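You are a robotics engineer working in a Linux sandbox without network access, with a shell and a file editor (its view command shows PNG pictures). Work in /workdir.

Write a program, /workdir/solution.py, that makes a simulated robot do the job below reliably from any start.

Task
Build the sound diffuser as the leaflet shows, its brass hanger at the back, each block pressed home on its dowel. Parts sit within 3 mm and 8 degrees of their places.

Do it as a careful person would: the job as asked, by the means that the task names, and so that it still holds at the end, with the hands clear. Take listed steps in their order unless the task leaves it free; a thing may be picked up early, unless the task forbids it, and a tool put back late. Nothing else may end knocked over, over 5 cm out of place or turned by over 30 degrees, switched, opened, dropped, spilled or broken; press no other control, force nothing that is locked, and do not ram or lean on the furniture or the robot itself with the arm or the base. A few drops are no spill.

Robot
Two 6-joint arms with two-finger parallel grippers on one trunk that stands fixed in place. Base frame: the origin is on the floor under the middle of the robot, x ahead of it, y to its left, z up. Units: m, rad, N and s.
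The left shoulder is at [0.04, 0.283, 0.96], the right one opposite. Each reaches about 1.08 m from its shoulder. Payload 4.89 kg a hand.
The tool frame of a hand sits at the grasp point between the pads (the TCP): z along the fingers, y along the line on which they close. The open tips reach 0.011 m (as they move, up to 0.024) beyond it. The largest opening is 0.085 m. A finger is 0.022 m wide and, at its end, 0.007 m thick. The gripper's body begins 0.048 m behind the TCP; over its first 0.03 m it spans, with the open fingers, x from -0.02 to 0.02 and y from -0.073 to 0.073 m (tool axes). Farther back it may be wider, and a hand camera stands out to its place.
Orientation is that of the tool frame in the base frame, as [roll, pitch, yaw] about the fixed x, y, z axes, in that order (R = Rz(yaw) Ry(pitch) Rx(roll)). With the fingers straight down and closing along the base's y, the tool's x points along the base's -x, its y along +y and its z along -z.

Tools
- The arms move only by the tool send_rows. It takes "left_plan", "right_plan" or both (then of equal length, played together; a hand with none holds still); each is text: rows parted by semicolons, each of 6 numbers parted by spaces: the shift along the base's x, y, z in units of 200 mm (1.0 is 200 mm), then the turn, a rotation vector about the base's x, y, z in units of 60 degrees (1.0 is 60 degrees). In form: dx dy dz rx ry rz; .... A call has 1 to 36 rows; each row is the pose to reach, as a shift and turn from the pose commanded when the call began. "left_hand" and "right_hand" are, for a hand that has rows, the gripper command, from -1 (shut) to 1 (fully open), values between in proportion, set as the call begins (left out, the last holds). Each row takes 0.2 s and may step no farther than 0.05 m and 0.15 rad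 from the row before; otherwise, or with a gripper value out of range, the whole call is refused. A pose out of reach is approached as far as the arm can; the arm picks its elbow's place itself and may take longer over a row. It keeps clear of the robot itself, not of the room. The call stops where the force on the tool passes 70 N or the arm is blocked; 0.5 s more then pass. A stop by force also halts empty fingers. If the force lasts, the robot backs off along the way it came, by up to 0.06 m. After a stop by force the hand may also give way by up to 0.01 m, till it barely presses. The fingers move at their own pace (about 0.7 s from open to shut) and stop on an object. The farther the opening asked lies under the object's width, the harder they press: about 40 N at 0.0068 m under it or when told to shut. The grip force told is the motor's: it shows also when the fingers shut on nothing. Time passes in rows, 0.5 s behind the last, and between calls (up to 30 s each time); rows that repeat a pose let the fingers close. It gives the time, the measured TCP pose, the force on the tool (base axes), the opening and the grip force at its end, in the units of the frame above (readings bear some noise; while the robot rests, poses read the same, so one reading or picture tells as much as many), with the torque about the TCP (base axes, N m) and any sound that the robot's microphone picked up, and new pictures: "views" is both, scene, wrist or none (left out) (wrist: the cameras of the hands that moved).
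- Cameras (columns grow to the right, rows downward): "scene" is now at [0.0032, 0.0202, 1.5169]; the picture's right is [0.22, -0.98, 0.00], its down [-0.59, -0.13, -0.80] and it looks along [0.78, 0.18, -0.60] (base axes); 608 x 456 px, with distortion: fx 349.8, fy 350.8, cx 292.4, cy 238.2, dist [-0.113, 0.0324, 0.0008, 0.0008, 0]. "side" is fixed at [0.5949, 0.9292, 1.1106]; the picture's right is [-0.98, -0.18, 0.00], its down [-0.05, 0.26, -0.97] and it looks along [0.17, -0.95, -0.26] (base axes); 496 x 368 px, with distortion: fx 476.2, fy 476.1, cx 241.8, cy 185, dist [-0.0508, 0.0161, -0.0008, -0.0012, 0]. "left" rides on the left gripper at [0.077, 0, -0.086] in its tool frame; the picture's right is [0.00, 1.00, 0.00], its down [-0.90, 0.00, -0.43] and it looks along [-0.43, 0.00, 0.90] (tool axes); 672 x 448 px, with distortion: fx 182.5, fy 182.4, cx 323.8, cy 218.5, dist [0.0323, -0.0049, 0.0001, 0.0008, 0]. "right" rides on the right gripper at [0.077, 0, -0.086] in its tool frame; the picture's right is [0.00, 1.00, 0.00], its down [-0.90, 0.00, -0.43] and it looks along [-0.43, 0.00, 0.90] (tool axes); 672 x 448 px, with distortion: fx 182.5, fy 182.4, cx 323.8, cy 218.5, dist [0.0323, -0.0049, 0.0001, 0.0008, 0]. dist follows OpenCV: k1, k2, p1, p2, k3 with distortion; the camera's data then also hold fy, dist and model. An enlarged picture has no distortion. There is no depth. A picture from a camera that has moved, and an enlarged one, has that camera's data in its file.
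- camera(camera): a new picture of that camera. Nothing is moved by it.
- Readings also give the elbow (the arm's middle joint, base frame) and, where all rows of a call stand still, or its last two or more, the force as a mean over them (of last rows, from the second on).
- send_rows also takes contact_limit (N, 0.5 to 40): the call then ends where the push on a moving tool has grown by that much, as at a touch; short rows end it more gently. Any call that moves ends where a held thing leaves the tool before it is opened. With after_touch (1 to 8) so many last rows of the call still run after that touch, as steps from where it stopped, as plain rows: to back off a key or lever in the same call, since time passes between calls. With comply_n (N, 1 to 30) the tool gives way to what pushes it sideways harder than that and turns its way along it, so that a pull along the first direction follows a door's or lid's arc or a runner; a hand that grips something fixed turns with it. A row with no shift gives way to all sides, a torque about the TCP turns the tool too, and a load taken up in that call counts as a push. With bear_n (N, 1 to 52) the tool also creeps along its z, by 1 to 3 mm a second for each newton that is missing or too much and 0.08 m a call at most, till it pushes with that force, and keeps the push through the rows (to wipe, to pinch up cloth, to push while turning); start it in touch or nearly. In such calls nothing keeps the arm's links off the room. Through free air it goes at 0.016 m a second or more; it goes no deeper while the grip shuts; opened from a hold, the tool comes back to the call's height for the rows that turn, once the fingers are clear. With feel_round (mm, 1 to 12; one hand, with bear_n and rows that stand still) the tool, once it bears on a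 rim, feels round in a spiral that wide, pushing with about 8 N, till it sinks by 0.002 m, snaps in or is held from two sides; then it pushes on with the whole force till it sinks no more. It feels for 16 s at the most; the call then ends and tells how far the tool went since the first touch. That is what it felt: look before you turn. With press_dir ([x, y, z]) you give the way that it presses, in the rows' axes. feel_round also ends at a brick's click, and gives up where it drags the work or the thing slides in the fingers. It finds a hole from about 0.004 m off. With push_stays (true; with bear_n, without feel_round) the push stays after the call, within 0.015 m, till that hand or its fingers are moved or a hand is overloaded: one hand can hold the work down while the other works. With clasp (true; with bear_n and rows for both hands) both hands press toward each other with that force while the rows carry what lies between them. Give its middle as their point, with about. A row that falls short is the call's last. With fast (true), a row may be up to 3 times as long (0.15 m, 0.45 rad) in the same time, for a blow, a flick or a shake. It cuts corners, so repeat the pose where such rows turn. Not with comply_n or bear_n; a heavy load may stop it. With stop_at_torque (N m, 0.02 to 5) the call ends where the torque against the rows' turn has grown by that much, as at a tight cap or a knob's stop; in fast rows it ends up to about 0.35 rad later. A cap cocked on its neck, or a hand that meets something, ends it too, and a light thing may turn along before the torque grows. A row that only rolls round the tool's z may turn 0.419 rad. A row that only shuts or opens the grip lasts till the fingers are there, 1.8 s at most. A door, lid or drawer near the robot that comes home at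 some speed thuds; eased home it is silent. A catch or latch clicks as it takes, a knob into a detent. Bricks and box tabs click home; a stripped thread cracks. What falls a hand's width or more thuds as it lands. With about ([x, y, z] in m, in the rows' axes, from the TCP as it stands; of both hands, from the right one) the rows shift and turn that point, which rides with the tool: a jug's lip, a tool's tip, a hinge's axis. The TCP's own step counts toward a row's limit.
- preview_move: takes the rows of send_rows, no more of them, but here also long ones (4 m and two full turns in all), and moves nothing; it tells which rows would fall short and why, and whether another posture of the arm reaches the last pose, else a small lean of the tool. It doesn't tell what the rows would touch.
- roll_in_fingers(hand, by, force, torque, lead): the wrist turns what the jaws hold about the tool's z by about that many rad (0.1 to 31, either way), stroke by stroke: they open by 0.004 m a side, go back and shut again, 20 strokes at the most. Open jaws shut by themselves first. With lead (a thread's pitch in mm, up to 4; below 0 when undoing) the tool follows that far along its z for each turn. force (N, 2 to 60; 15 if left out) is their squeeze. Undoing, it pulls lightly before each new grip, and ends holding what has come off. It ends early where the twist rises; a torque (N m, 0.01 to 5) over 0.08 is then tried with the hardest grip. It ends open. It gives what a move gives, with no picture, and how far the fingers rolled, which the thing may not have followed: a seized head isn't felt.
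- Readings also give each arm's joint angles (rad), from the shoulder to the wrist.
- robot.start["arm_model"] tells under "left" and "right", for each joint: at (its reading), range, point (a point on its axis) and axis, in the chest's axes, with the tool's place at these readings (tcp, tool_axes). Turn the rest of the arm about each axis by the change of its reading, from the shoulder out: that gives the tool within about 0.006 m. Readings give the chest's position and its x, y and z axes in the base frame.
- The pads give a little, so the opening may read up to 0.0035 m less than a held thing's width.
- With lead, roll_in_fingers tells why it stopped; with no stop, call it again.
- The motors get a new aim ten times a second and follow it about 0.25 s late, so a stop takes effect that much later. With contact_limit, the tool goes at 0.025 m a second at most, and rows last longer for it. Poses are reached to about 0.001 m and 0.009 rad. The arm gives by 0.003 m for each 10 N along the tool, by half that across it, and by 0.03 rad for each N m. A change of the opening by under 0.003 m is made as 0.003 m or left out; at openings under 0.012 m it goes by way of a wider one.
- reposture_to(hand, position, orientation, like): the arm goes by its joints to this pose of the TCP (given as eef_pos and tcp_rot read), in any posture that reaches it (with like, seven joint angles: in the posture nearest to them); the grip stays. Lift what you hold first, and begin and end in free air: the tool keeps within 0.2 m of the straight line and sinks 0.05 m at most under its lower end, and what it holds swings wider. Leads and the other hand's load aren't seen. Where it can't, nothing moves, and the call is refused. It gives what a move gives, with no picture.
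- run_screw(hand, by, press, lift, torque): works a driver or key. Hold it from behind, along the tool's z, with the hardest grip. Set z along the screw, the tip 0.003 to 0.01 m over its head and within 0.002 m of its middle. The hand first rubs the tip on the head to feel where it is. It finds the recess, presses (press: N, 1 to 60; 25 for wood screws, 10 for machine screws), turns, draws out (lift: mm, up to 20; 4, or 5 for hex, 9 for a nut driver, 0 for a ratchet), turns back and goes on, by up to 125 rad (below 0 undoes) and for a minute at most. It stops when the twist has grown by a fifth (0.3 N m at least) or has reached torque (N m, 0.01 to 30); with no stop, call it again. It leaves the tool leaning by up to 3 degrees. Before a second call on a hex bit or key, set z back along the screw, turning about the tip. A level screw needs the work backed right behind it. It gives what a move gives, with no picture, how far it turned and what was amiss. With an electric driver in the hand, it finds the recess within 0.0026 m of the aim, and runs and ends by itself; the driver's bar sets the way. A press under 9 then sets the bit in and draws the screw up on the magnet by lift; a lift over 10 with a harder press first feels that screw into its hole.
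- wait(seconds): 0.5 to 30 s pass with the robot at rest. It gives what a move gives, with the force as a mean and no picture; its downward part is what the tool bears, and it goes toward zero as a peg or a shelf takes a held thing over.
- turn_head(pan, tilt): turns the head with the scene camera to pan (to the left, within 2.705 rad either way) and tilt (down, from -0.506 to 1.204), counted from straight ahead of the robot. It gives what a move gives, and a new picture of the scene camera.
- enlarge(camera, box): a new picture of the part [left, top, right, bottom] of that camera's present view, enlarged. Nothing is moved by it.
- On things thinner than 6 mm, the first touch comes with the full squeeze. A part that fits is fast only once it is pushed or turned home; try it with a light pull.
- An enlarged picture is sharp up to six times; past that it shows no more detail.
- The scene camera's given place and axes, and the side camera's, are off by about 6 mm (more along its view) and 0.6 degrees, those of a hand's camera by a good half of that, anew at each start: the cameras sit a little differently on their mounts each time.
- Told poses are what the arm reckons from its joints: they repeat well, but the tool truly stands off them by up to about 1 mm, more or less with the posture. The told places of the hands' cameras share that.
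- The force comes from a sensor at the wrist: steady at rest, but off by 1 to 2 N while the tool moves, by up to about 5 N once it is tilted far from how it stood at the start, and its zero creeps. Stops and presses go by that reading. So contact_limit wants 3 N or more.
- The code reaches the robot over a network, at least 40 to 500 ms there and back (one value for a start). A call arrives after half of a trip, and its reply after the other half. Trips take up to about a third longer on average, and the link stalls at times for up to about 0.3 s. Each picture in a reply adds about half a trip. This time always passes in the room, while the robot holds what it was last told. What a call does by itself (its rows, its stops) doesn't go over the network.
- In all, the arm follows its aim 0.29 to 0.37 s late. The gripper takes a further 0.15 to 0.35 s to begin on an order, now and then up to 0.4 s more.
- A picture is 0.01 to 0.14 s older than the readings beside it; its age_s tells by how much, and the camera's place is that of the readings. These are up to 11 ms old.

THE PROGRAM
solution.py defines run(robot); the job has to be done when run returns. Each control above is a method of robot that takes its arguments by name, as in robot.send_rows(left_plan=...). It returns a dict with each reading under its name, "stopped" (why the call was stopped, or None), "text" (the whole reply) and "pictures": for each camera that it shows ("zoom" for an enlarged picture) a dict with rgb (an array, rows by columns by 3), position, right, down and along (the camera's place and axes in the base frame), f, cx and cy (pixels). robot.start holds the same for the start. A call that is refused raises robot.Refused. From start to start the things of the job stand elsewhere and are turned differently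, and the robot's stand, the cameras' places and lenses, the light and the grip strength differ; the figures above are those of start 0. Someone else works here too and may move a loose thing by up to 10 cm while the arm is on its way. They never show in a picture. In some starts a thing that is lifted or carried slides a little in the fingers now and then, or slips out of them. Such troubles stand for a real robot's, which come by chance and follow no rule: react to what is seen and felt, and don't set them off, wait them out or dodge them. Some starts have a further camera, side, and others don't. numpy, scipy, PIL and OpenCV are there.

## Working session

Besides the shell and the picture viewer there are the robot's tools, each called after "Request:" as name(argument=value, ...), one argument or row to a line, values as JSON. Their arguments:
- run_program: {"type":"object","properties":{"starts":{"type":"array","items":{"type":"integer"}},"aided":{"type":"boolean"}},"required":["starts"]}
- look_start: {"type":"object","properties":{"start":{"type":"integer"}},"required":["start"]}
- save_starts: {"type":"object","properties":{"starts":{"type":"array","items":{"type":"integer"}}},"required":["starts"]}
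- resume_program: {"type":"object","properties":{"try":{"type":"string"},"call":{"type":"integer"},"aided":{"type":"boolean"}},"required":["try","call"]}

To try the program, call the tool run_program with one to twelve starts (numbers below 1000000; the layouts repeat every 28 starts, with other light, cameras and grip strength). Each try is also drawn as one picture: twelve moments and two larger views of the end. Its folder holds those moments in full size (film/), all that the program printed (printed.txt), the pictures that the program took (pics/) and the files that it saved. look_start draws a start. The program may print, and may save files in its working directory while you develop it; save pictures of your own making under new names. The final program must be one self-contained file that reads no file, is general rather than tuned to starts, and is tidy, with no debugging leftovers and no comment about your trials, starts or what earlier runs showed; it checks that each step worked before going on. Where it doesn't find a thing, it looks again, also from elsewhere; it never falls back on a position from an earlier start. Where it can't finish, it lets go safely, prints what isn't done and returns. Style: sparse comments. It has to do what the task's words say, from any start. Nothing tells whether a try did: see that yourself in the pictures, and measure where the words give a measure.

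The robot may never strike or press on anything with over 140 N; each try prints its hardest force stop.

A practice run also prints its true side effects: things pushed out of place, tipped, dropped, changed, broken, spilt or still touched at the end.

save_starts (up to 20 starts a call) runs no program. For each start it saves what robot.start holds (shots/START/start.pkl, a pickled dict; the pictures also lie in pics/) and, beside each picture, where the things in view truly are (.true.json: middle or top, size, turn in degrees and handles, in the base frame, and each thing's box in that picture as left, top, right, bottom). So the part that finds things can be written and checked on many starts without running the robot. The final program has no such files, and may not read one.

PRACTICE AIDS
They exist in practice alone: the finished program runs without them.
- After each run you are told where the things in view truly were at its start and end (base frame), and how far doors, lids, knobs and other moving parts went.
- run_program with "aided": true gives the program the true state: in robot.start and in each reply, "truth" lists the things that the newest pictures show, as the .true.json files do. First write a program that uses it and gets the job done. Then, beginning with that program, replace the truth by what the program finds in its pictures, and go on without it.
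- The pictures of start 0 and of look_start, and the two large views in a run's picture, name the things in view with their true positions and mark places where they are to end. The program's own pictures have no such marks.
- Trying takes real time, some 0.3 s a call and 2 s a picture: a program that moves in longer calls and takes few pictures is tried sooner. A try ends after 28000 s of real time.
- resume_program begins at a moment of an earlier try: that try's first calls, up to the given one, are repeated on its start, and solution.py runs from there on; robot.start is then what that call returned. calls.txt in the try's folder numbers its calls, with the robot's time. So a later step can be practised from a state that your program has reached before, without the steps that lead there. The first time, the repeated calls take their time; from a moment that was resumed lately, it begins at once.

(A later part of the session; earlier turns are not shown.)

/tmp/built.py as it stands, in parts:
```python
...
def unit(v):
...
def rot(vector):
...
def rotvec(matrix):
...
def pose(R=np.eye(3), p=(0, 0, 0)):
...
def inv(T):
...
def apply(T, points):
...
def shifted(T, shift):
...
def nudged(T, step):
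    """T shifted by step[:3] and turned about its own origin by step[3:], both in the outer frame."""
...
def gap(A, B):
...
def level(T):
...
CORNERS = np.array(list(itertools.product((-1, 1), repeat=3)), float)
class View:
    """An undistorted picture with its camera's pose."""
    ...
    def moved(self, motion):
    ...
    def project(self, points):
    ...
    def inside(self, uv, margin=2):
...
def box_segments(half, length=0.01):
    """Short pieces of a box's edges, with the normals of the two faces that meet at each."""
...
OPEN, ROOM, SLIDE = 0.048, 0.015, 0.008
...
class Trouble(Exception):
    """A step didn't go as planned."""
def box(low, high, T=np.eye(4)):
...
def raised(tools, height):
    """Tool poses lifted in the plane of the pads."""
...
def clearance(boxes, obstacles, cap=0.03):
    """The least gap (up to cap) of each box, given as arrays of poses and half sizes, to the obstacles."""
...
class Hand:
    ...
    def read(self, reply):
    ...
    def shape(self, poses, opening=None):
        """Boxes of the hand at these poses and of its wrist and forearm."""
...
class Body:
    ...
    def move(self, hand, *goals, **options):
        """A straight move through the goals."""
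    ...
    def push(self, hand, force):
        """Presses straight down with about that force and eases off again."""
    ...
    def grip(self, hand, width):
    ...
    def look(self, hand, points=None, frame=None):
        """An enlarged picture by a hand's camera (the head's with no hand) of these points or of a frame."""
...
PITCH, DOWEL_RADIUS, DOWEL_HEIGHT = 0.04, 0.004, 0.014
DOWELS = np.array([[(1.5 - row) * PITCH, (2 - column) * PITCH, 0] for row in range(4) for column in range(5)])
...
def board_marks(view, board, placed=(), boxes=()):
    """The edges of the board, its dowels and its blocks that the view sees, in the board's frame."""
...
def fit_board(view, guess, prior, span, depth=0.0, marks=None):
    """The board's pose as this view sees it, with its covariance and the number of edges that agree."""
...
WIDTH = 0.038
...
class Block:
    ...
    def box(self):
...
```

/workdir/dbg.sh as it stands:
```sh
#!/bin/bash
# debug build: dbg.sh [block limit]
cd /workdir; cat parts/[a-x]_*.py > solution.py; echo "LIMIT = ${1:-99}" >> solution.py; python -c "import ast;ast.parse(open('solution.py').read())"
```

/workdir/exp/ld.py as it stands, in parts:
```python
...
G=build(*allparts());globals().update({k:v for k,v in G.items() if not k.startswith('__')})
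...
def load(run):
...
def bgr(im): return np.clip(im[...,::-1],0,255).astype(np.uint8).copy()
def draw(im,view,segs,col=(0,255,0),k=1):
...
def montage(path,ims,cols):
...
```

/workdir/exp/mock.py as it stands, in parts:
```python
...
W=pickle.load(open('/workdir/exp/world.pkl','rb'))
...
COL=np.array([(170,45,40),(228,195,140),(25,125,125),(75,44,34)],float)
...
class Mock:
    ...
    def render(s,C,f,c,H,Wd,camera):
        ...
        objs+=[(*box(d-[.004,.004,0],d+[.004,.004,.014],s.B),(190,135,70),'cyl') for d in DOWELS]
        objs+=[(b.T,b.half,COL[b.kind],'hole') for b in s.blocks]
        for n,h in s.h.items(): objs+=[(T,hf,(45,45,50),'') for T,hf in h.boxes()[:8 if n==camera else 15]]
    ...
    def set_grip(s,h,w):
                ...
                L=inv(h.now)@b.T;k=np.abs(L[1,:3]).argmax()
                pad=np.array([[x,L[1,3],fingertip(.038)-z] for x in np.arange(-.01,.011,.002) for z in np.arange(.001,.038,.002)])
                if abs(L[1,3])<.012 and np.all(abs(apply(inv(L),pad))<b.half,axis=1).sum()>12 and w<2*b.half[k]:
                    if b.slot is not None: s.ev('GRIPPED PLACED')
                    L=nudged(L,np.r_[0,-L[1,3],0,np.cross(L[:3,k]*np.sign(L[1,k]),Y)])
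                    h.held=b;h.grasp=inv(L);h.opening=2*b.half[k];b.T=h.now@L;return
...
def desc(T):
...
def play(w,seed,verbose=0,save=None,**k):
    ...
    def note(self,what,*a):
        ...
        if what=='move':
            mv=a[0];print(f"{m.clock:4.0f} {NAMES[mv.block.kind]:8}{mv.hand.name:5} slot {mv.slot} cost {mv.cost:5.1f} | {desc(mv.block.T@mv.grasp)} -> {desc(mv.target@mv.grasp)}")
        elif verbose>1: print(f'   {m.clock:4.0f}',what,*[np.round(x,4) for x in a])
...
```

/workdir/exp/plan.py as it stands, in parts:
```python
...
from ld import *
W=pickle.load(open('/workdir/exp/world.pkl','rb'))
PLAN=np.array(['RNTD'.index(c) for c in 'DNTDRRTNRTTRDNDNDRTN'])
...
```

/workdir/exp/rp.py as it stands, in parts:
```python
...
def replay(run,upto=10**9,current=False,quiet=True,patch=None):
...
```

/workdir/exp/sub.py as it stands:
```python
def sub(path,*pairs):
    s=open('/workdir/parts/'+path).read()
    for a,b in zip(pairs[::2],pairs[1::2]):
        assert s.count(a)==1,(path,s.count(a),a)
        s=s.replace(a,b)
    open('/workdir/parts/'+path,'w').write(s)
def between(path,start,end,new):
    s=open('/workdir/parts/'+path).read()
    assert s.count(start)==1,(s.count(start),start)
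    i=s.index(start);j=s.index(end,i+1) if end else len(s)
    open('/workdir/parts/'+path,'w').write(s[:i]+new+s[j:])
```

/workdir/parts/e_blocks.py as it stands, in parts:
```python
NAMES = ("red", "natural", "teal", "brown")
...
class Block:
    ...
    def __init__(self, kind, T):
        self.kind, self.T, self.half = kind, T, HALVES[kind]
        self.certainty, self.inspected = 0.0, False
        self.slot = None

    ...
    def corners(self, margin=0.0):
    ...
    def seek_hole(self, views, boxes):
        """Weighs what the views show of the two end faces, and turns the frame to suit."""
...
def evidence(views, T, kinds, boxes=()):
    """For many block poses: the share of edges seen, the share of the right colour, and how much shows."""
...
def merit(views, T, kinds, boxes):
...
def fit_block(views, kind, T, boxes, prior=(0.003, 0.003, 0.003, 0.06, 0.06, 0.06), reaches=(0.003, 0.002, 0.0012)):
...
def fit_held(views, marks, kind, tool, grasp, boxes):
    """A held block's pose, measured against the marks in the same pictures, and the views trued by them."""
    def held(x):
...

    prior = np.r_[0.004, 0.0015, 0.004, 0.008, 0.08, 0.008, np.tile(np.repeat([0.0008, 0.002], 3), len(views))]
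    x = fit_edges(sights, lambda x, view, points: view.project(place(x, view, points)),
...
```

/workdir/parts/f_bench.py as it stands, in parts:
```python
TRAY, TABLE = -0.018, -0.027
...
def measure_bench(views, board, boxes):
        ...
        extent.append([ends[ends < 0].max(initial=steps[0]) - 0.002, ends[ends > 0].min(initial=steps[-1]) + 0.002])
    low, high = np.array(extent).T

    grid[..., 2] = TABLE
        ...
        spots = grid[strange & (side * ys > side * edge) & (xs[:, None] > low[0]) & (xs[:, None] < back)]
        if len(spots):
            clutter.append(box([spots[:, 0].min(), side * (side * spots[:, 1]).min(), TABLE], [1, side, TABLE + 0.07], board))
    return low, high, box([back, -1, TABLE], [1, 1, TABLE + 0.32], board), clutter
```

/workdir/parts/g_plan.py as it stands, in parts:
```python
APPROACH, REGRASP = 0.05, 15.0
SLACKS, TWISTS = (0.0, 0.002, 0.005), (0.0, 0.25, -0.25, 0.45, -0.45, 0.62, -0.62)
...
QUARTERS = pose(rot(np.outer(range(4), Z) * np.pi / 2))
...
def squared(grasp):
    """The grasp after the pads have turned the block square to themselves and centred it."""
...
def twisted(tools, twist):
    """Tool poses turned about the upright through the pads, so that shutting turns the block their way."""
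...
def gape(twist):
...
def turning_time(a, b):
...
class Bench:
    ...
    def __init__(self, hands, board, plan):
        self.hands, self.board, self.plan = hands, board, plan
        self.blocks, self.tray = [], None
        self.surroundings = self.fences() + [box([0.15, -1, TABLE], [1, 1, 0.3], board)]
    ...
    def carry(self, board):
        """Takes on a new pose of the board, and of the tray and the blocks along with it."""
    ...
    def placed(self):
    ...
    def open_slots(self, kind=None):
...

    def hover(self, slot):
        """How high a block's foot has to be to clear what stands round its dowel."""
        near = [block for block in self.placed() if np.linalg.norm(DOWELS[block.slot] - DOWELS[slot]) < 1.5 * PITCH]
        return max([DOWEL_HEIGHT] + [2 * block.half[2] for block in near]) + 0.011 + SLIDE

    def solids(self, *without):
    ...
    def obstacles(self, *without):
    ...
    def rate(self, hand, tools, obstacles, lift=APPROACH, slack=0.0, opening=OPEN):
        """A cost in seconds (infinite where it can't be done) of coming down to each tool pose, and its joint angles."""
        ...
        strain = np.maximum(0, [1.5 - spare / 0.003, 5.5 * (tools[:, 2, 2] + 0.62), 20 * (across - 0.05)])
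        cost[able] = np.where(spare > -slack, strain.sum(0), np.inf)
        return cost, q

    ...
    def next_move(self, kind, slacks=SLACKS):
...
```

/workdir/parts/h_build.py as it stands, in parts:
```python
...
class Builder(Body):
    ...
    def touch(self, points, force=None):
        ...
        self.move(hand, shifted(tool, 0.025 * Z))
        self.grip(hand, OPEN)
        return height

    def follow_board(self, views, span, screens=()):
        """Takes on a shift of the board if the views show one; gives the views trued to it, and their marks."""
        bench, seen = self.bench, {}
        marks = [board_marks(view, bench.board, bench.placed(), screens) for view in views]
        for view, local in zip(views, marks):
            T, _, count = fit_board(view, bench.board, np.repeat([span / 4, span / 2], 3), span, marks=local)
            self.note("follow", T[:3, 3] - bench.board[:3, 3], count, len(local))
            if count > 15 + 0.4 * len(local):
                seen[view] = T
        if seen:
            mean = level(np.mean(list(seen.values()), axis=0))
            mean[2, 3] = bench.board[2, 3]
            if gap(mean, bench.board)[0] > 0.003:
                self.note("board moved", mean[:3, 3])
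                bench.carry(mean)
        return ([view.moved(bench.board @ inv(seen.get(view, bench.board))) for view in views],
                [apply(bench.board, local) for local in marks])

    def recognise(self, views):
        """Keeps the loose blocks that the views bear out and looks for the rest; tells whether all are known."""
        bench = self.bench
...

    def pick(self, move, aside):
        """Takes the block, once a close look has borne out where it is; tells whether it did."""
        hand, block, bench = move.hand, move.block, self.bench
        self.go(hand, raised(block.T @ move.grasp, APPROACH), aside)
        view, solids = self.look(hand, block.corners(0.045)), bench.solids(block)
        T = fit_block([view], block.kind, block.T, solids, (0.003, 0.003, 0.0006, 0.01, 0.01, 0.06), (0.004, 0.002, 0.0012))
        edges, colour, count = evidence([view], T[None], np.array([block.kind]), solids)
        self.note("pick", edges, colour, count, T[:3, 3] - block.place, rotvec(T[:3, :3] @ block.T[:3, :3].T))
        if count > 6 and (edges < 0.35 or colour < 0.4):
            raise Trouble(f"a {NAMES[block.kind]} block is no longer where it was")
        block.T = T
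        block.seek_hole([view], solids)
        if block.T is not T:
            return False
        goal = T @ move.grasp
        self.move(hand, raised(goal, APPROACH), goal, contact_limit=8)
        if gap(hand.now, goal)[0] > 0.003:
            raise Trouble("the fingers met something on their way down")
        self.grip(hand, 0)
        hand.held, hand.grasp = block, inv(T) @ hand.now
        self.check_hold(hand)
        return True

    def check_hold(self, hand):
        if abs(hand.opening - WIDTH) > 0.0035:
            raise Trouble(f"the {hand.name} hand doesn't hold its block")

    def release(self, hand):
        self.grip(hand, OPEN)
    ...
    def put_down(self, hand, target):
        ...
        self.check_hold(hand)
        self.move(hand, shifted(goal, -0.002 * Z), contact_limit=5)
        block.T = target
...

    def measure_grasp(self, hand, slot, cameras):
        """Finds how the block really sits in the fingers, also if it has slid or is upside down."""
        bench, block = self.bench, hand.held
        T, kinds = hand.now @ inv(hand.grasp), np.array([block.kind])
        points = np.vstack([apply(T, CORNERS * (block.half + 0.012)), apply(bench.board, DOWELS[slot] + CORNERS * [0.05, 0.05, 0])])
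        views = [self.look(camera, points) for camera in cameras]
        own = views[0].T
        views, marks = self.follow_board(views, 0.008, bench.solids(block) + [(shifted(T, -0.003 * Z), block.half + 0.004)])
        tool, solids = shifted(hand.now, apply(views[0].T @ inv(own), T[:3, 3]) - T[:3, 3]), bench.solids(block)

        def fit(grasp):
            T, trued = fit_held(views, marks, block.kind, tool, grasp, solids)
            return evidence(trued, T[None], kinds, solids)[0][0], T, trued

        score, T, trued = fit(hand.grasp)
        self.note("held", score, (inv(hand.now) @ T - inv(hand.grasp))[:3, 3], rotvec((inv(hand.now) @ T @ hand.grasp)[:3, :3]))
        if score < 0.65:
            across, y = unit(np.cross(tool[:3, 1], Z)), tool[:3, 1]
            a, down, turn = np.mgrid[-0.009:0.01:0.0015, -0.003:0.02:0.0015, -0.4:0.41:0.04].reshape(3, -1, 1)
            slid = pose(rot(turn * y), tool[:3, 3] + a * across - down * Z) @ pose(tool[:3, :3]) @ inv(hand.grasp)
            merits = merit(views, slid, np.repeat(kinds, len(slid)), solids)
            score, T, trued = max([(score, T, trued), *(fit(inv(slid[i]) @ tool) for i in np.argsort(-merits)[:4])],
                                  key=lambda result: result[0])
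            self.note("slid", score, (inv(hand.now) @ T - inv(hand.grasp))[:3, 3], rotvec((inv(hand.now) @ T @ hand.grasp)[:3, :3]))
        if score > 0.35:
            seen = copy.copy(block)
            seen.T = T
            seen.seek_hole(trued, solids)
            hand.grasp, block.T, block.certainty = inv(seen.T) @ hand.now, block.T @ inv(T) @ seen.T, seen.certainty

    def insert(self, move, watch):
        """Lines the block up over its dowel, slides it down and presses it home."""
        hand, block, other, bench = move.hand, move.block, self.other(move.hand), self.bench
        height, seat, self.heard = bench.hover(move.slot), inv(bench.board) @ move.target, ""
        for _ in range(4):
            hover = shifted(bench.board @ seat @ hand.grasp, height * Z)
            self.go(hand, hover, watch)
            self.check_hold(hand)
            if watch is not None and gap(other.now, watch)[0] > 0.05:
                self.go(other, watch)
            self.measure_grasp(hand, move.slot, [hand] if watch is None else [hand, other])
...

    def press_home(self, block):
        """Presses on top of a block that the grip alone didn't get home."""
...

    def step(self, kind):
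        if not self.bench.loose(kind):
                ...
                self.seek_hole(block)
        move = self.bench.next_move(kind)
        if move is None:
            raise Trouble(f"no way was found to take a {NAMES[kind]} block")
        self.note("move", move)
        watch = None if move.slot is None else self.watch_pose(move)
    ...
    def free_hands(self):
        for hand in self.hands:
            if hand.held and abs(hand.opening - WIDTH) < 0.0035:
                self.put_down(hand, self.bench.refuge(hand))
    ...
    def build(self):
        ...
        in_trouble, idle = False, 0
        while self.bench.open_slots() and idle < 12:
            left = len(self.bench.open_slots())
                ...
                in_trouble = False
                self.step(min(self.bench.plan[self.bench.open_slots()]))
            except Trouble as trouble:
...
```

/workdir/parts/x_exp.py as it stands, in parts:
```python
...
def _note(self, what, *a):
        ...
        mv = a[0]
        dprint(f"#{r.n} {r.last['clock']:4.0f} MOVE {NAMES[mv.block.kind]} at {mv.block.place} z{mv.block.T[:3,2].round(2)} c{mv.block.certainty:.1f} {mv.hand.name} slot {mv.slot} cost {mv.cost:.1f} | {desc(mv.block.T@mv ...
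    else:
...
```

```bash
cd /workdir && python - <<'E'
import sys;sys.path.insert(0,'exp')
from sub import *
sub('e_blocks.py',
"prior = np.r_[0.004, 0.0015, 0.004, 0.008, 0.08, 0.008,","prior = np.r_[0.004, 0.0008, 0.004, 0.001, 0.08, 0.001,",
"self.certainty, self.inspected = 0.0, False","self.certainty, self.inspected, self.doubted = 0.0, False, False")
sub('f_bench.py',"    low, high = np.array(extent).T\n","    side = np.abs(extent[1]).min()\n    low, high = np.array([extent[0], [-side, side]]).T\n")
sub('g_plan.py','''    def hover(self, slot):
        """How high a block's foot has to be to clear what stands round its dowel."""
        near = [block for block in self.placed() if np.linalg.norm(DOWELS[block.slot] - DOWELS[slot]) < 1.5 * PITCH]
        return max([DOWEL_HEIGHT] + [2 * block.half[2] for block in near]) + 0.011 + SLIDE
''','''    def neighbours(self, slot):
        return [block for block in self.placed() if np.linalg.norm(DOWELS[block.slot] - DOWELS[slot]) < 1.5 * PITCH]

    def hover(self, slot):
        """How high a block's foot has to be to clear what stands round its dowel."""
        return max([DOWEL_HEIGHT] + [2 * block.half[2] for block in self.neighbours(slot)]) + 0.011 + SLIDE

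    def sidestep(self, slot, height, attempt):
        """A small shift for a block whose foot caught at this height: off the neighbours there, else round about."""
        away = sum(unit(DOWELS[slot] - DOWELS[block.slot]) for block in self.neighbours(slot)
                   if abs(2 * block.half[2] - height) < 0.006)
        if attempt < 3 and np.linalg.norm(away) > 0.3:
            return (0.0007 + 0.0004 * attempt) * self.board[:3, :3] @ unit(away)
        return 0.0014 * (attempt > 0) * rot(2.2 * attempt * Z) @ X
''')
between('h_build.py','    def follow_board(','    def recognise','''    def follow_board(self, views, span, screens=()):
        """Takes on a shift of the board if the views show one; gives the views trued to it, and their marks."""
        bench, seen, weights = self.bench, {}, []
        marks = [board_marks(view, bench.board, bench.placed(), screens) for view in views]
        for view, local in zip(views, marks):
            T, _, count = fit_board(view, bench.board, np.repeat([span / 4, span / 2], 3), span, marks=local)
            self.note("follow", T[:3, 3] - bench.board[:3, 3], count, len(local))
            if count > 15 + 0.4 * len(local):
                seen[view] = T
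                weights.append(count)
        if sum(weights) > 60:
            mean = level(np.average(list(seen.values()), axis=0, weights=weights))
            mean[2, 3] = bench.board[2, 3]
            if gap(mean, bench.board)[0] > 0.0045:
                self.note("board moved", mean[:3, 3])
                bench.carry(mean)
        return ([view.moved(bench.board @ inv(seen.get(view, bench.board))) for view in views],
                [apply(bench.board, local) for local in marks])

''')
between('h_build.py','    def pick(self','    def check_hold','''    def pick(self, move, aside):
        """Takes the block, once a close look has borne out where it is; tells whether it did."""
        hand, block, bench = move.hand, move.block, self.bench
        self.go(hand, raised(twisted(block.T @ move.grasp, move.twist), APPROACH), aside)
        if abs(hand.opening - gape(move.twist)) > 0.003:
            self.grip(hand, gape(move.twist))
        view, solids = self.look(hand, block.corners(0.045)), bench.solids(block)
        T = fit_block([view], block.kind, block.T, solids, (0.003, 0.003, 0.0006, 0.01, 0.01, 0.06), (0.004, 0.002, 0.0012))
        edges, colour, count = evidence([view], T[None], np.array([block.kind]), solids)
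        self.note("pick", edges, colour, count, T[:3, 3] - block.place, rotvec(T[:3, :3] @ block.T[:3, :3].T))
        if count > 6 and (edges < 0.35 or colour < 0.4):
            block.doubted, T = not block.doubted, block.T
            if block.doubted:
                raise Trouble(f"a {NAMES[block.kind]} block doesn't show where it was")
        block.T, block.doubted = T, False
        block.seek_hole([view], solids)
        if block.T is not T:
            return False
        goal = twisted(T @ move.grasp, move.twist)
        self.move(hand, raised(goal, APPROACH), goal, contact_limit=8)
        if gap(hand.now, goal)[0] > 0.003:
            raise Trouble("the fingers met something on their way down")
        self.grip(hand, 0)
        hand.held, hand.grasp = block, move.grasp if move.twist else squared(inv(T) @ hand.now)
        self.check_hold(hand)
        return True

''')
sub('h_build.py',"self.move(hand, shifted(goal, -0.002 * Z), contact_limit=5)","self.move(hand, shifted(goal, -0.004 * Z), contact_limit=5)")
between('h_build.py','    def measure_grasp(','    def press_home','''    def measure_grasp(self, hand, slot, cameras):
        """Finds how the block sits in the fingers, also if it has slid or is upside down.

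        Returns how far the block's foot is from where the arm reckons it to be.
        """
        bench, block = self.bench, hand.held
        T, kinds = hand.now @ inv(hand.grasp), np.array([block.kind])
        points = np.vstack([apply(T, CORNERS * (block.half + 0.012)), apply(bench.board, DOWELS[slot] + CORNERS * [0.05, 0.05, 0])])
        views = [self.look(camera, points) for camera in cameras]
        own = views[0].T
        views, marks = self.follow_board(views, 0.008, bench.solids(block) + [(shifted(T, -0.003 * Z), block.half + 0.004)])
        tool, solids = shifted(hand.now, apply(views[0].T @ inv(own), T[:3, 3]) - T[:3, 3]), bench.solids(block)

        def fit(grasp):
            T, trued = fit_held(views, marks, block.kind, tool, grasp, solids)
            return evidence(trued, T[None], kinds, solids)[0][0], T, trued

        score, T, trued = fit(hand.grasp)
        self.note("held", score, (inv(hand.now) @ T - inv(hand.grasp))[:3, 3], rotvec((inv(hand.now) @ T @ hand.grasp)[:3, :3]))
        if score < 0.65:
            across, y = unit(np.cross(tool[:3, 1], Z)), tool[:3, 1]
            a, down, turn = np.mgrid[-0.009:0.01:0.0015, -0.003:0.02:0.0015, -0.4:0.41:0.04].reshape(3, -1, 1)
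            slid = pose(rot(turn * y), tool[:3, 3] + a * across - down * Z) @ pose(tool[:3, :3]) @ inv(hand.grasp)
            merits = merit(views, slid, np.repeat(kinds, len(slid)), solids)
            score, T, trued = max([(score, T, trued), *(fit(inv(slid[i]) @ tool) for i in np.argsort(-merits)[:4])],
                                  key=lambda result: result[0])
            self.note("slid", score, (inv(hand.now) @ T - inv(hand.grasp))[:3, 3], rotvec((inv(hand.now) @ T @ hand.grasp)[:3, :3]))
        if score < 0.35:
            return np.zeros(3)
        seen = copy.copy(block)
        seen.T = T
        seen.seek_hole(trued, solids)
        hand.grasp, block.T, block.certainty = squared(inv(seen.T) @ tool), block.T @ inv(T) @ seen.T, seen.certainty
        foot = -block.half[2] * Z
        self.note("foot", apply(seen.T, foot) - apply(bench.board, DOWELS[slot]), seen.place)
        return apply(seen.T, foot) - apply(hand.now @ inv(hand.grasp), foot)

    def insert(self, move, watch):
        """Lines the block up over its dowel, slides it down and presses it home."""
        hand, block, other, bench = move.hand, move.block, self.other(move.hand), self.bench
        height, seat, self.heard = bench.hover(move.slot), inv(bench.board) @ move.target, ""
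        sidestep, attempt = np.zeros(3), 0
        for _ in range(7):
            hover = shifted(bench.board @ seat @ hand.grasp, height * Z)
            self.go(hand, hover, watch)
            self.check_hold(hand)
            if watch is not None and gap(other.now, watch)[0] > 0.05:
                self.go(other, watch)
            error = self.measure_grasp(hand, move.slot, [hand] if watch is None else [hand, other])
            goal = bench.board @ seat @ hand.grasp
            if np.any(np.greater(gap(hover, shifted(goal, height * Z)), (0.005, 0.06))):
                seats = seat @ QUARTERS
                cost, q = bench.rate(hand, bench.board @ seats @ hand.grasp, bench.obstacles(block), height, 0.002)
                if np.isinf(cost).all():
                    return self.put_down(hand, bench.refuge(hand))
                if np.isinf(cost[0]):
                    seat, watch = seats[np.argmin(cost + turning_time(q, q[0]))], None
                continue
            goal = shifted(goal, sidestep - error)
            self.move(hand, shifted(goal, height * Z), goal, contact_limit=12)
            short = hand.now[2, 3] - goal[2, 3]
            if "snap" not in self.heard:
                self.check_hold(hand)
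            if "snap" in self.heard or short < 0.005:
                break
            sidestep, attempt = bench.sidestep(move.slot, short, attempt), attempt + 1
            self.note("caught", short, sidestep)
        else:
            block.certainty, block.inspected = 0.0, False
            raise Trouble(f"a {NAMES[block.kind]} block wouldn't go onto its dowel")
        if "snap" not in self.heard:
            self.push(hand, 25)
        block.T, block.slot = bench.board @ seat, move.slot
        self.release(hand)
        if "snap" not in self.heard:
            self.press_home(block)

''')
sub('h_build.py',"    def step(self, kind):","    def step(self, kind, slacks):","self.bench.next_move(kind)","self.bench.next_move(kind, slacks)",
"idle < 12:","idle < 24:","self.step(min(self.bench.plan[self.bench.open_slots()]))","self.step(min(self.bench.plan[self.bench.open_slots()]), SLACKS[idle // 8:])")
s=open('exp/mock.py').read()
s=s.replace("L=nudged(L,np.r_[0,-L[1,3],0,np.cross(L[:3,k]*np.sign(L[1,k]),Y)])","ax=np.cross(L[:3,k]*np.sign(L[1,k]),Y);R=pose(rot(unit(ax)*np.arcsin(np.linalg.norm(ax))));P=pose(p=[0,0,.012]);L=P@R@inv(P)@L;L=shifted(L,-L[1,3]*Y)")
s=s.replace("if abs(L[1,3])<.012 and","if abs(L[1,3])<.03 and").replace("pad=np.array([[x,L[1,3],","pad=np.array([[x,0,")
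s=s.replace("cost {mv.cost:5.1f} |","cost {mv.cost:5.1f} tw {mv.twist} |")
open('exp/mock.py','w').write(s)
sub('x_exp.py',"cost {mv.cost:.1f} |","cost {mv.cost:.1f} tw {mv.twist} |")
E
export OMP_NUM_THREADS=1; (python exp/mock.py 12 103 -v 1 > /tmp/ma.txt 2>&1 &) ; python exp/mock.py 19 -v 1 2>&1 | cut -c1-150 | grep -vE "slot [0-9]"; sleep 60; grep -vE "slot [0-9]" /tmp/ma.txt | cut -c1-150
```

```text
 277 brown   right slot None cost  23.6 tw 0.25 | lean  30 head  -48 cam top -> lean  30 head   90 cam top
 396 teal    right slot None cost   8.9 tw 0.0 | lean   8 head  142 cam top -> lean   8 head   90 cam top
 460 brown   right slot None cost   8.5 tw 0.0 | lean   1 head   33 cam und -> lean   0 head  180 cam und
the fingers met something on their way down; looking again
the fingers met something on their way down; looking again
the fingers met something on their way down; looking again
the fingers met something on their way down; looking again
the fingers met something on their way down; looking again
the fingers met something on their way down; looking again
the fingers met something on their way down; looking again
the fingers met something on their way down; looking again
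the fingers met something on their way down; looking again
the fingers met something on their way down; looking again
the fingers met something on their way down; looking again
the fingers met something on their way down; looking again
Not done: 1 blocks aren't placed, 0 weren't heard to snap home.
RESULT 19 placed 19 clock 972 cpu 50 pics 231 calls 489 maxerr 0.0003 {}
  55 brown   right slot None cost   5.8 tw 0.0 | lean  30 head   88 cam top -> lean  30 head  135 cam top
 251 natural left  slot None cost   7.9 tw 0.0 | lean  22 head   31 cam top -> lean  23 head   90 cam top
 293 natural right slot None cost   8.6 tw 0.0 | lean   0 head -119 cam top -> lean   0 head  -90 cam top
 548 brown   right slot None cost  25.8 tw 0.45 | lean  46 head  -81 cam top -> lean  45 head   90 cam und
Done: all blocks are pressed home.
RESULT 12 placed 20 clock 599 cpu 28 pics 81 calls 264 maxerr 0.0002 {}
  55 brown   left  slot None cost  93.6 tw -0.25 | lean  30 head   71 cam und -> lean  30 head  -60 cam und
 304 brown   right slot None cost  42.4 tw -0.45 | lean  37 head   -6 cam top -> lean  38 head   90 cam top
 362 teal    right slot None cost  10.0 tw 0.0 | lean   0 head  -73 cam top -> lean   0 head    0 cam und
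 447 teal    left  slot None cost   8.5 tw 0.0 | lean   0 head  161 cam top -> lean   0 head    0 cam und
 586 brown   left  slot None cost   6.7 tw 0.0 | lean  15 head  -60 cam top -> lean  15 head  -90 cam top
Done: all blocks are pressed home.
RESULT 103 placed 20 clock 634 cpu 30 pics 81 calls 270 maxerr 0.0003 {}
```

```bash
cd /workdir && cat > /tmp/d19.py <<'E'
import sys;sys.path.insert(0,'/workdir/exp')
from mock import *
np.set_printoptions(precision=4,suppress=True,linewidth=200)
class Halt(BaseException): pass
pk=G['Builder'].pick
def w(self,move,aside):
    try: return pk(self,move,aside)
    except Trouble as t:
        m=self.robot;h=move.hand;b=move.block
        true=min(m.blocks,key=lambda x:np.linalg.norm(x.place-b.place))
        goal=b.T@move.grasp
        print(t,move.slot,move.cost,desc(goal),'\nbelief',b.place,b.T[:3,2],'\ntrue',true.place,true.T[:3,2],'\ngoal',goal[:3,3],'now',h.now[:3,3])
        S=h.shape(shifted(h.now,-.002*Z)[None])
        for i,o in enumerate(m.fixed+[x.box for x in m.blocks]):
            c=clearance(S,[o])[0]
            if c.min()<.001: print(i,len(m.fixed),o[0][:3,3],o[1],c)
        print(self.bench.tray,m.tray)
        raise Halt
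G['Builder'].pick=w
try: play(W[19],19)
except Halt: pass
E
OMP_NUM_THREADS=1 python /tmp/d19.py
```

```text
the fingers met something on their way down 16 8.270622772551242 lean  23 head -103 cam top 
belief [0.917  0.4025 0.7703] [ 0.3379  0.9304 -0.1423] 
true [0.9168 0.4026 0.7714] [ 0.3381  0.9295 -0.1473] 
goal [0.9304 0.4408 0.7745] now [0.9288 0.4413 0.8065]
9 11 [1.4461 0.7527 0.7797] [0.4925 0.2975 0.035 ] [ 0.03    0.0056  0.03    0.0104  0.03   -0.0024  0.03    0.0039  0.0267  0.03    0.03    0.03    0.03    0.03    0.03  ]
(array([[ 1.    , -0.0007,  0.    ,  0.8963],
       [ 0.0007,  1.    ,  0.    ,  0.0494],
       [ 0.    ,  0.    ,  1.    ,  0.7489],
       [ 0.    ,  0.    ,  0.    ,  1.    ]]), array([0.1505, 0.35  , 0.0045])) (array([[ 1.    , -0.0013,  0.    ,  0.9005],
       [ 0.0013,  1.    ,  0.    ,  0.0494],
       [ 0.    ,  0.    ,  1.    ,  0.7492],
       [ 0.    ,  0.    ,  0.    ,  1.    ]]), array([0.143 , 0.347 , 0.0045]))
```

```bash
cd /workdir && python - <<'E'
import sys;sys.path.insert(0,'/workdir/exp')
from ld import *
ims=[]
for run in ('013_start44','014_start47','014_start49','013_start39'):
    L=pickle.load(open(f'runs/{run}/log.pkl','rb'));w=pickle.load(open(f'runs/{run}/world.pkl','rb'))
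    sc=[r['pictures']['zoom'] for n,k,r in L if n=='enlarge' and k['camera']=='scene']
    v=View(sc[5]);im=bgr(v.image)
    for T,h in w['sur'][5:]:
        segs=apply(T,box_segments(h,.02)[0]);draw(im,v,segs[v.inside(v.project(segs.mean(1)))])
    ims.append(im);print(run,len(sc),[(np.round(T[:3,3]-h,3),np.round(T[:3,3]+h,3)) for T,h in w['sur'][5:]])
montage('pics/m.png',ims,2)
E
```

```text
013_start44 6 [(array([ 0.955, -0.901,  0.745]), array([ 1.94 , -0.423,  0.815])), (array([0.954, 0.504, 0.745]), array([1.939, 1.099, 0.815]))]
014_start47 6 [(array([ 0.959, -0.95 ,  0.745]), array([ 1.941, -0.472,  0.815])), (array([0.954, 0.455, 0.745]), array([1.939, 1.05 , 0.815]))]
014_start49 6 [(array([ 0.955, -0.9  ,  0.745]), array([ 1.94 , -0.422,  0.815])), (array([0.955, 0.505, 0.745]), array([1.94 , 1.1  , 0.815]))]
013_start39 6 [(array([ 0.906, -1.003,  0.745]), array([ 1.936, -0.525,  0.815])), (array([0.959, 0.417, 0.745]), array([1.944, 0.997, 0.815]))]
```

View /workdir/pics/m.png

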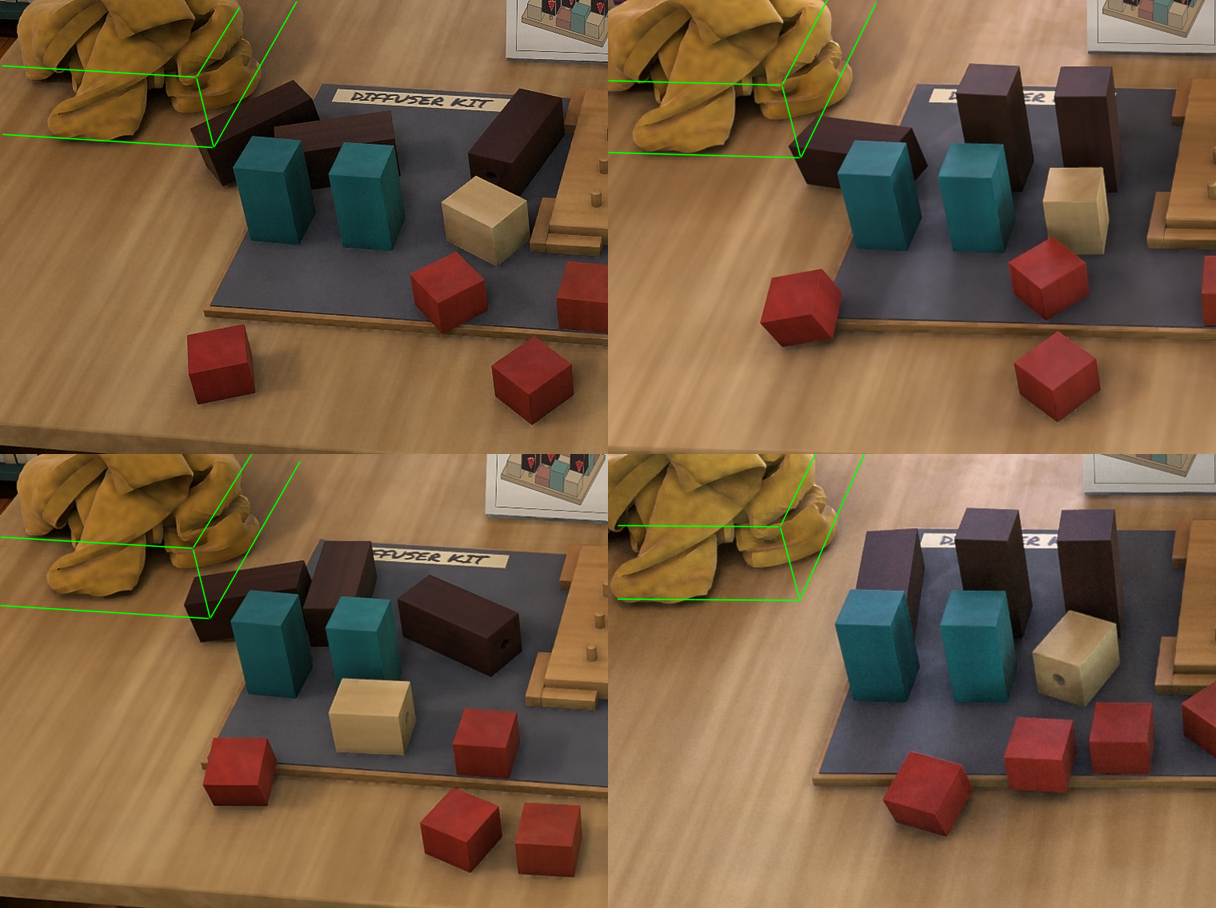

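```bash
cd /workdir && python - <<'E'
import sys;sys.path.insert(0,'exp')
from sub import *
sub('f_bench.py','''        if len(spots):
            clutter.append(box([spots[:, 0].min(), side * (side * spots[:, 1]).min(), TABLE], [1, side, TABLE + 0.07], board))
''','''        while len(spots):
            front = spots[:, 0].min()
            inner = (side * spots[spots[:, 0] < front + 0.02, 1]).min()
            clutter.append(box([front, side * inner, TABLE], [1, side, TABLE + 0.08], board))
            spots = spots[side * spots[:, 1] < inner - 0.006]
''')
sub('g_plan.py',"self.blocks, self.tray = [], None","self.blocks, self.tray, self.failures = [], None, []",
'''        cost[able] = np.where(spare > -slack, strain.sum(0), np.inf)
''','''        failed = sum((np.linalg.norm(tools[:, :3, 3] - T[:3, 3], axis=1) < 0.02) & (tools[:, :3, 2] @ T[:3, 2] > 0.95)
                     for T in self.failures)
        cost[able] = np.where((spare > -slack) & (failed < 2), strain.sum(0) + 4 * failed, np.inf)
''')
sub('h_build.py','''        self.move(hand, raised(goal, APPROACH), goal, contact_limit=8)
        if gap(hand.now, goal)[0] > 0.003:
            raise Trouble("the fingers met something on their way down")
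        self.grip(hand, 0)
        hand.held, hand.grasp = block, move.grasp if move.twist else squared(inv(T) @ hand.now)
        self.check_hold(hand)
        return True
''','''        self.move(hand, raised(goal, APPROACH), goal, contact_limit=8)
        if gap(hand.now, goal)[0] < 0.003:
            self.grip(hand, 0)
            hand.held, hand.grasp = block, move.grasp if move.twist else squared(inv(T) @ hand.now)
        if not self.holds(hand):
            bench.failures.append(goal)
            raise Trouble(f"the fingers didn't get hold of a {NAMES[block.kind]} block")
        return True

    def holds(self, hand):
        return hand.held is not None and abs(hand.opening - WIDTH) < 0.0035
''','''        if abs(hand.opening - WIDTH) > 0.0035:
            raise Trouble(f"the {hand.name} hand doesn't hold its block")''','''        if not self.holds(hand):
            raise Trouble(f"the {hand.name} hand has lost its block")''',
'''            if hand.held and abs(hand.opening - WIDTH) < 0.0035:''','''            if self.holds(hand):''',
'''        self.grip(hand, OPEN)
        hand.held = None''','''        self.grip(hand, max(OPEN, min(hand.opening + 0.008, 0.085)))
        hand.held = None''',
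'''            block.certainty, block.inspected = 0.0, False
''','''            block.certainty, block.inspected = 0.0, False
            bench.failures.append(goal)
''',
'''        if move is None:
''','''        if move is None:
            self.bench.failures.clear()
''',
'''        block.T, block.slot = bench.board @ seat, move.slot
''','''        block.T, block.slot, bench.failures = bench.board @ seat, move.slot, []
''')
E
./dbg.sh 0; python - <<'E'
import sys;sys.path.insert(0,'/workdir/exp')
from rp import *
from ld import *
ims=[]
for run in ('013_start44','013_start39'):
    b,g,L=replay(run,29,current=True)
    B=b.bench.board
    sc=[r['pictures']['zoom'] for n,k,r in L if n=='enlarge' and k['camera']=='scene']
    cl=b.bench.surroundings[5:]
    for i in (5,3):
        v=View(sc[i],b.mounts[None]);im=bgr(v.image)
        for T,h in cl:
            segs=apply(T,box_segments(h,.01)[0]);segs=segs[segs[:,:,2].max(1)<.75];draw(im,v,segs[v.inside(v.project(segs.mean(1)))])
        ims.append(im)
    print(run,[np.round(np.r_[(inv(B)@T)[:2,3]-h[:2],(inv(B)@T)[1,3]+h[1]],3) for T,h in cl],b.bench.tray[1])
    if run=='013_start44': rel=[(inv(B)@T,h) for T,h in cl]
montage('pics/m.png',ims,2)
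W=pickle.load(open('exp/world.pkl','rb'))
for w in W.values():
    w['clutter']=[(w['B']@T,h) for T,h in rel];w['high'][1]=min(w['high'][1],.347)
pickle.dump(W,open('exp/world.pkl','wb'))
E
```

```text
013_start44 [array([ 0.015, -1.   , -0.522]), array([0.015, 0.483, 1.   ]), array([0.06 , 0.411, 1.   ]), array([0.084, 0.405, 1.   ])] [0.1415 0.344  0.0045]
013_start39 [array([-0.03 , -1.   , -0.522]), array([0.015, 0.483, 1.   ]), array([0.057, 0.414, 1.   ]), array([0.078, 0.405, 1.   ])] [0.143  0.347  0.0045]
```

View /workdir/pics/m.png

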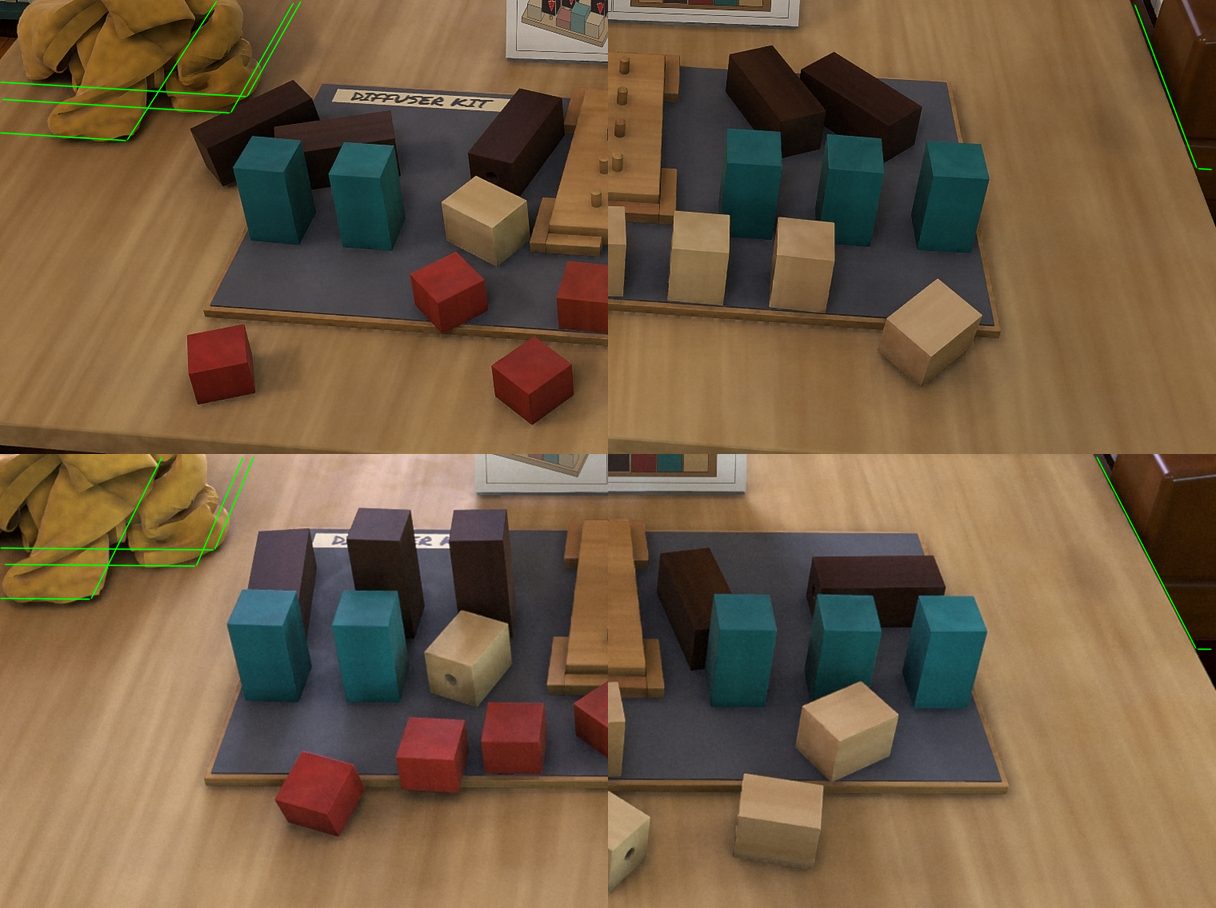

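```bash
cd /workdir && python - <<'E'
s=open('exp/mock.py').read()
s=s.replace("        objs+=[(b.T,b.half,COL[b.kind],'hole')","        objs+=[(T,np.array([*h[:2],h[2]]),(175,120,20),'') for T,h in s.w['clutter'] if T[1,3]>0]\n        objs+=[(b.T,b.half,COL[b.kind],'hole')")
open('exp/mock.py','w').write(s)
E
export OMP_NUM_THREADS=1; (python exp/mock.py 16 21 -v 1 -t 0.1 > /tmp/ma.txt 2>&1 &) ; python exp/mock.py 19 12 -v 1 2>&1 | cut -c1-150 | grep -vE "slot [0-9]"; sleep 45; grep -vE "slot [0-9]" /tmp/ma.txt | cut -c1-150
```

```text
 276 brown   right slot None cost  23.6 tw 0.25 | lean  30 head  -48 cam top -> lean  30 head   90 cam top
 395 teal    right slot None cost   8.9 tw 0.0 | lean   8 head  142 cam top -> lean   8 head   90 cam top
 458 brown   right slot None cost   8.5 tw 0.0 | lean   1 head   33 cam und -> lean   0 head  180 cam und
Done: all blocks are pressed home.
RESULT 19 placed 20 clock 573 cpu 24 pics 79 calls 254 maxerr 0.0003 {}
  55 brown   right slot None cost   5.8 tw 0.0 | lean  30 head   88 cam top -> lean  30 head  135 cam top
 250 natural left  slot None cost   7.9 tw 0.0 | lean  22 head   31 cam top -> lean  23 head   90 cam top
 292 natural right slot None cost   8.6 tw 0.0 | lean   0 head -119 cam top -> lean   0 head  -90 cam top
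 548 brown   right slot None cost  25.8 tw 0.45 | lean  46 head  -81 cam top -> lean  45 head   90 cam und
Done: all blocks are pressed home.
RESULT 12 placed 20 clock 598 cpu 27 pics 81 calls 264 maxerr 0.0002 {}
 380 brown   left  slot None cost   9.6 tw 0.0 | lean  15 head  -16 cam und -> lean  15 head  -90 cam und
   [mock 485] slide [-0.005 -0.     0.006  0.    -0.076  0.   ]
   [mock 514] slide [-0.002 -0.     0.008  0.     0.016  0.   ]
Done: all blocks are pressed home.
RESULT 16 placed 20 clock 537 cpu 24 pics 81 calls 245 maxerr 0.0003 {'slide': 2}
 257 natural left  slot None cost   7.4 tw 0.0 | lean  22 head   91 cam top -> lean  23 head   90 cam top
   [mock 258] moved
a natural block doesn't show where it was; looking again
   [mock 310] slip out
a move was stopped (left the tool); looking again
 347 natural left  slot None cost   8.3 tw 0.0 | lean   0 head  145 cam top -> lean   0 head    0 cam und
   [mock 444] slide [0.004 0.    0.007 0.    0.131 0.   ]
 459 teal    right slot None cost   8.1 tw 0.0 | lean   7 head   77 cam top -> lean   7 head   90 cam top
   [mock 477] moved
a teal block doesn't show where it was; looking again
 543 teal    left  slot None cost   8.9 tw 0.0 | lean  38 head   -4 cam und -> lean  53 head   90 cam top
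 618 brown   left  slot None cost  10.3 tw 0.0 | lean   8 head    7 cam und -> lean   7 head  -60 cam und
Done: all blocks are pressed home.
RESULT 21 placed 20 clock 743 cpu 39 pics 126 calls 333 maxerr 0.0003 {'moved': 2, 'slip out': 1, 'slide': 1}
```

```bash
cd /workdir && ./dbg.sh && export OMP_NUM_THREADS=1 && (nohup nice python exp/mock.py $(seq 100 124) -t 0.15 -v 1 > /tmp/ma.txt 2>&1 &) && (nohup nice python exp/mock.py $(seq 0 27) -t 0.25 -v 1 > /tmp/mb.txt 2>&1 &)
```

```text
(no output)
```

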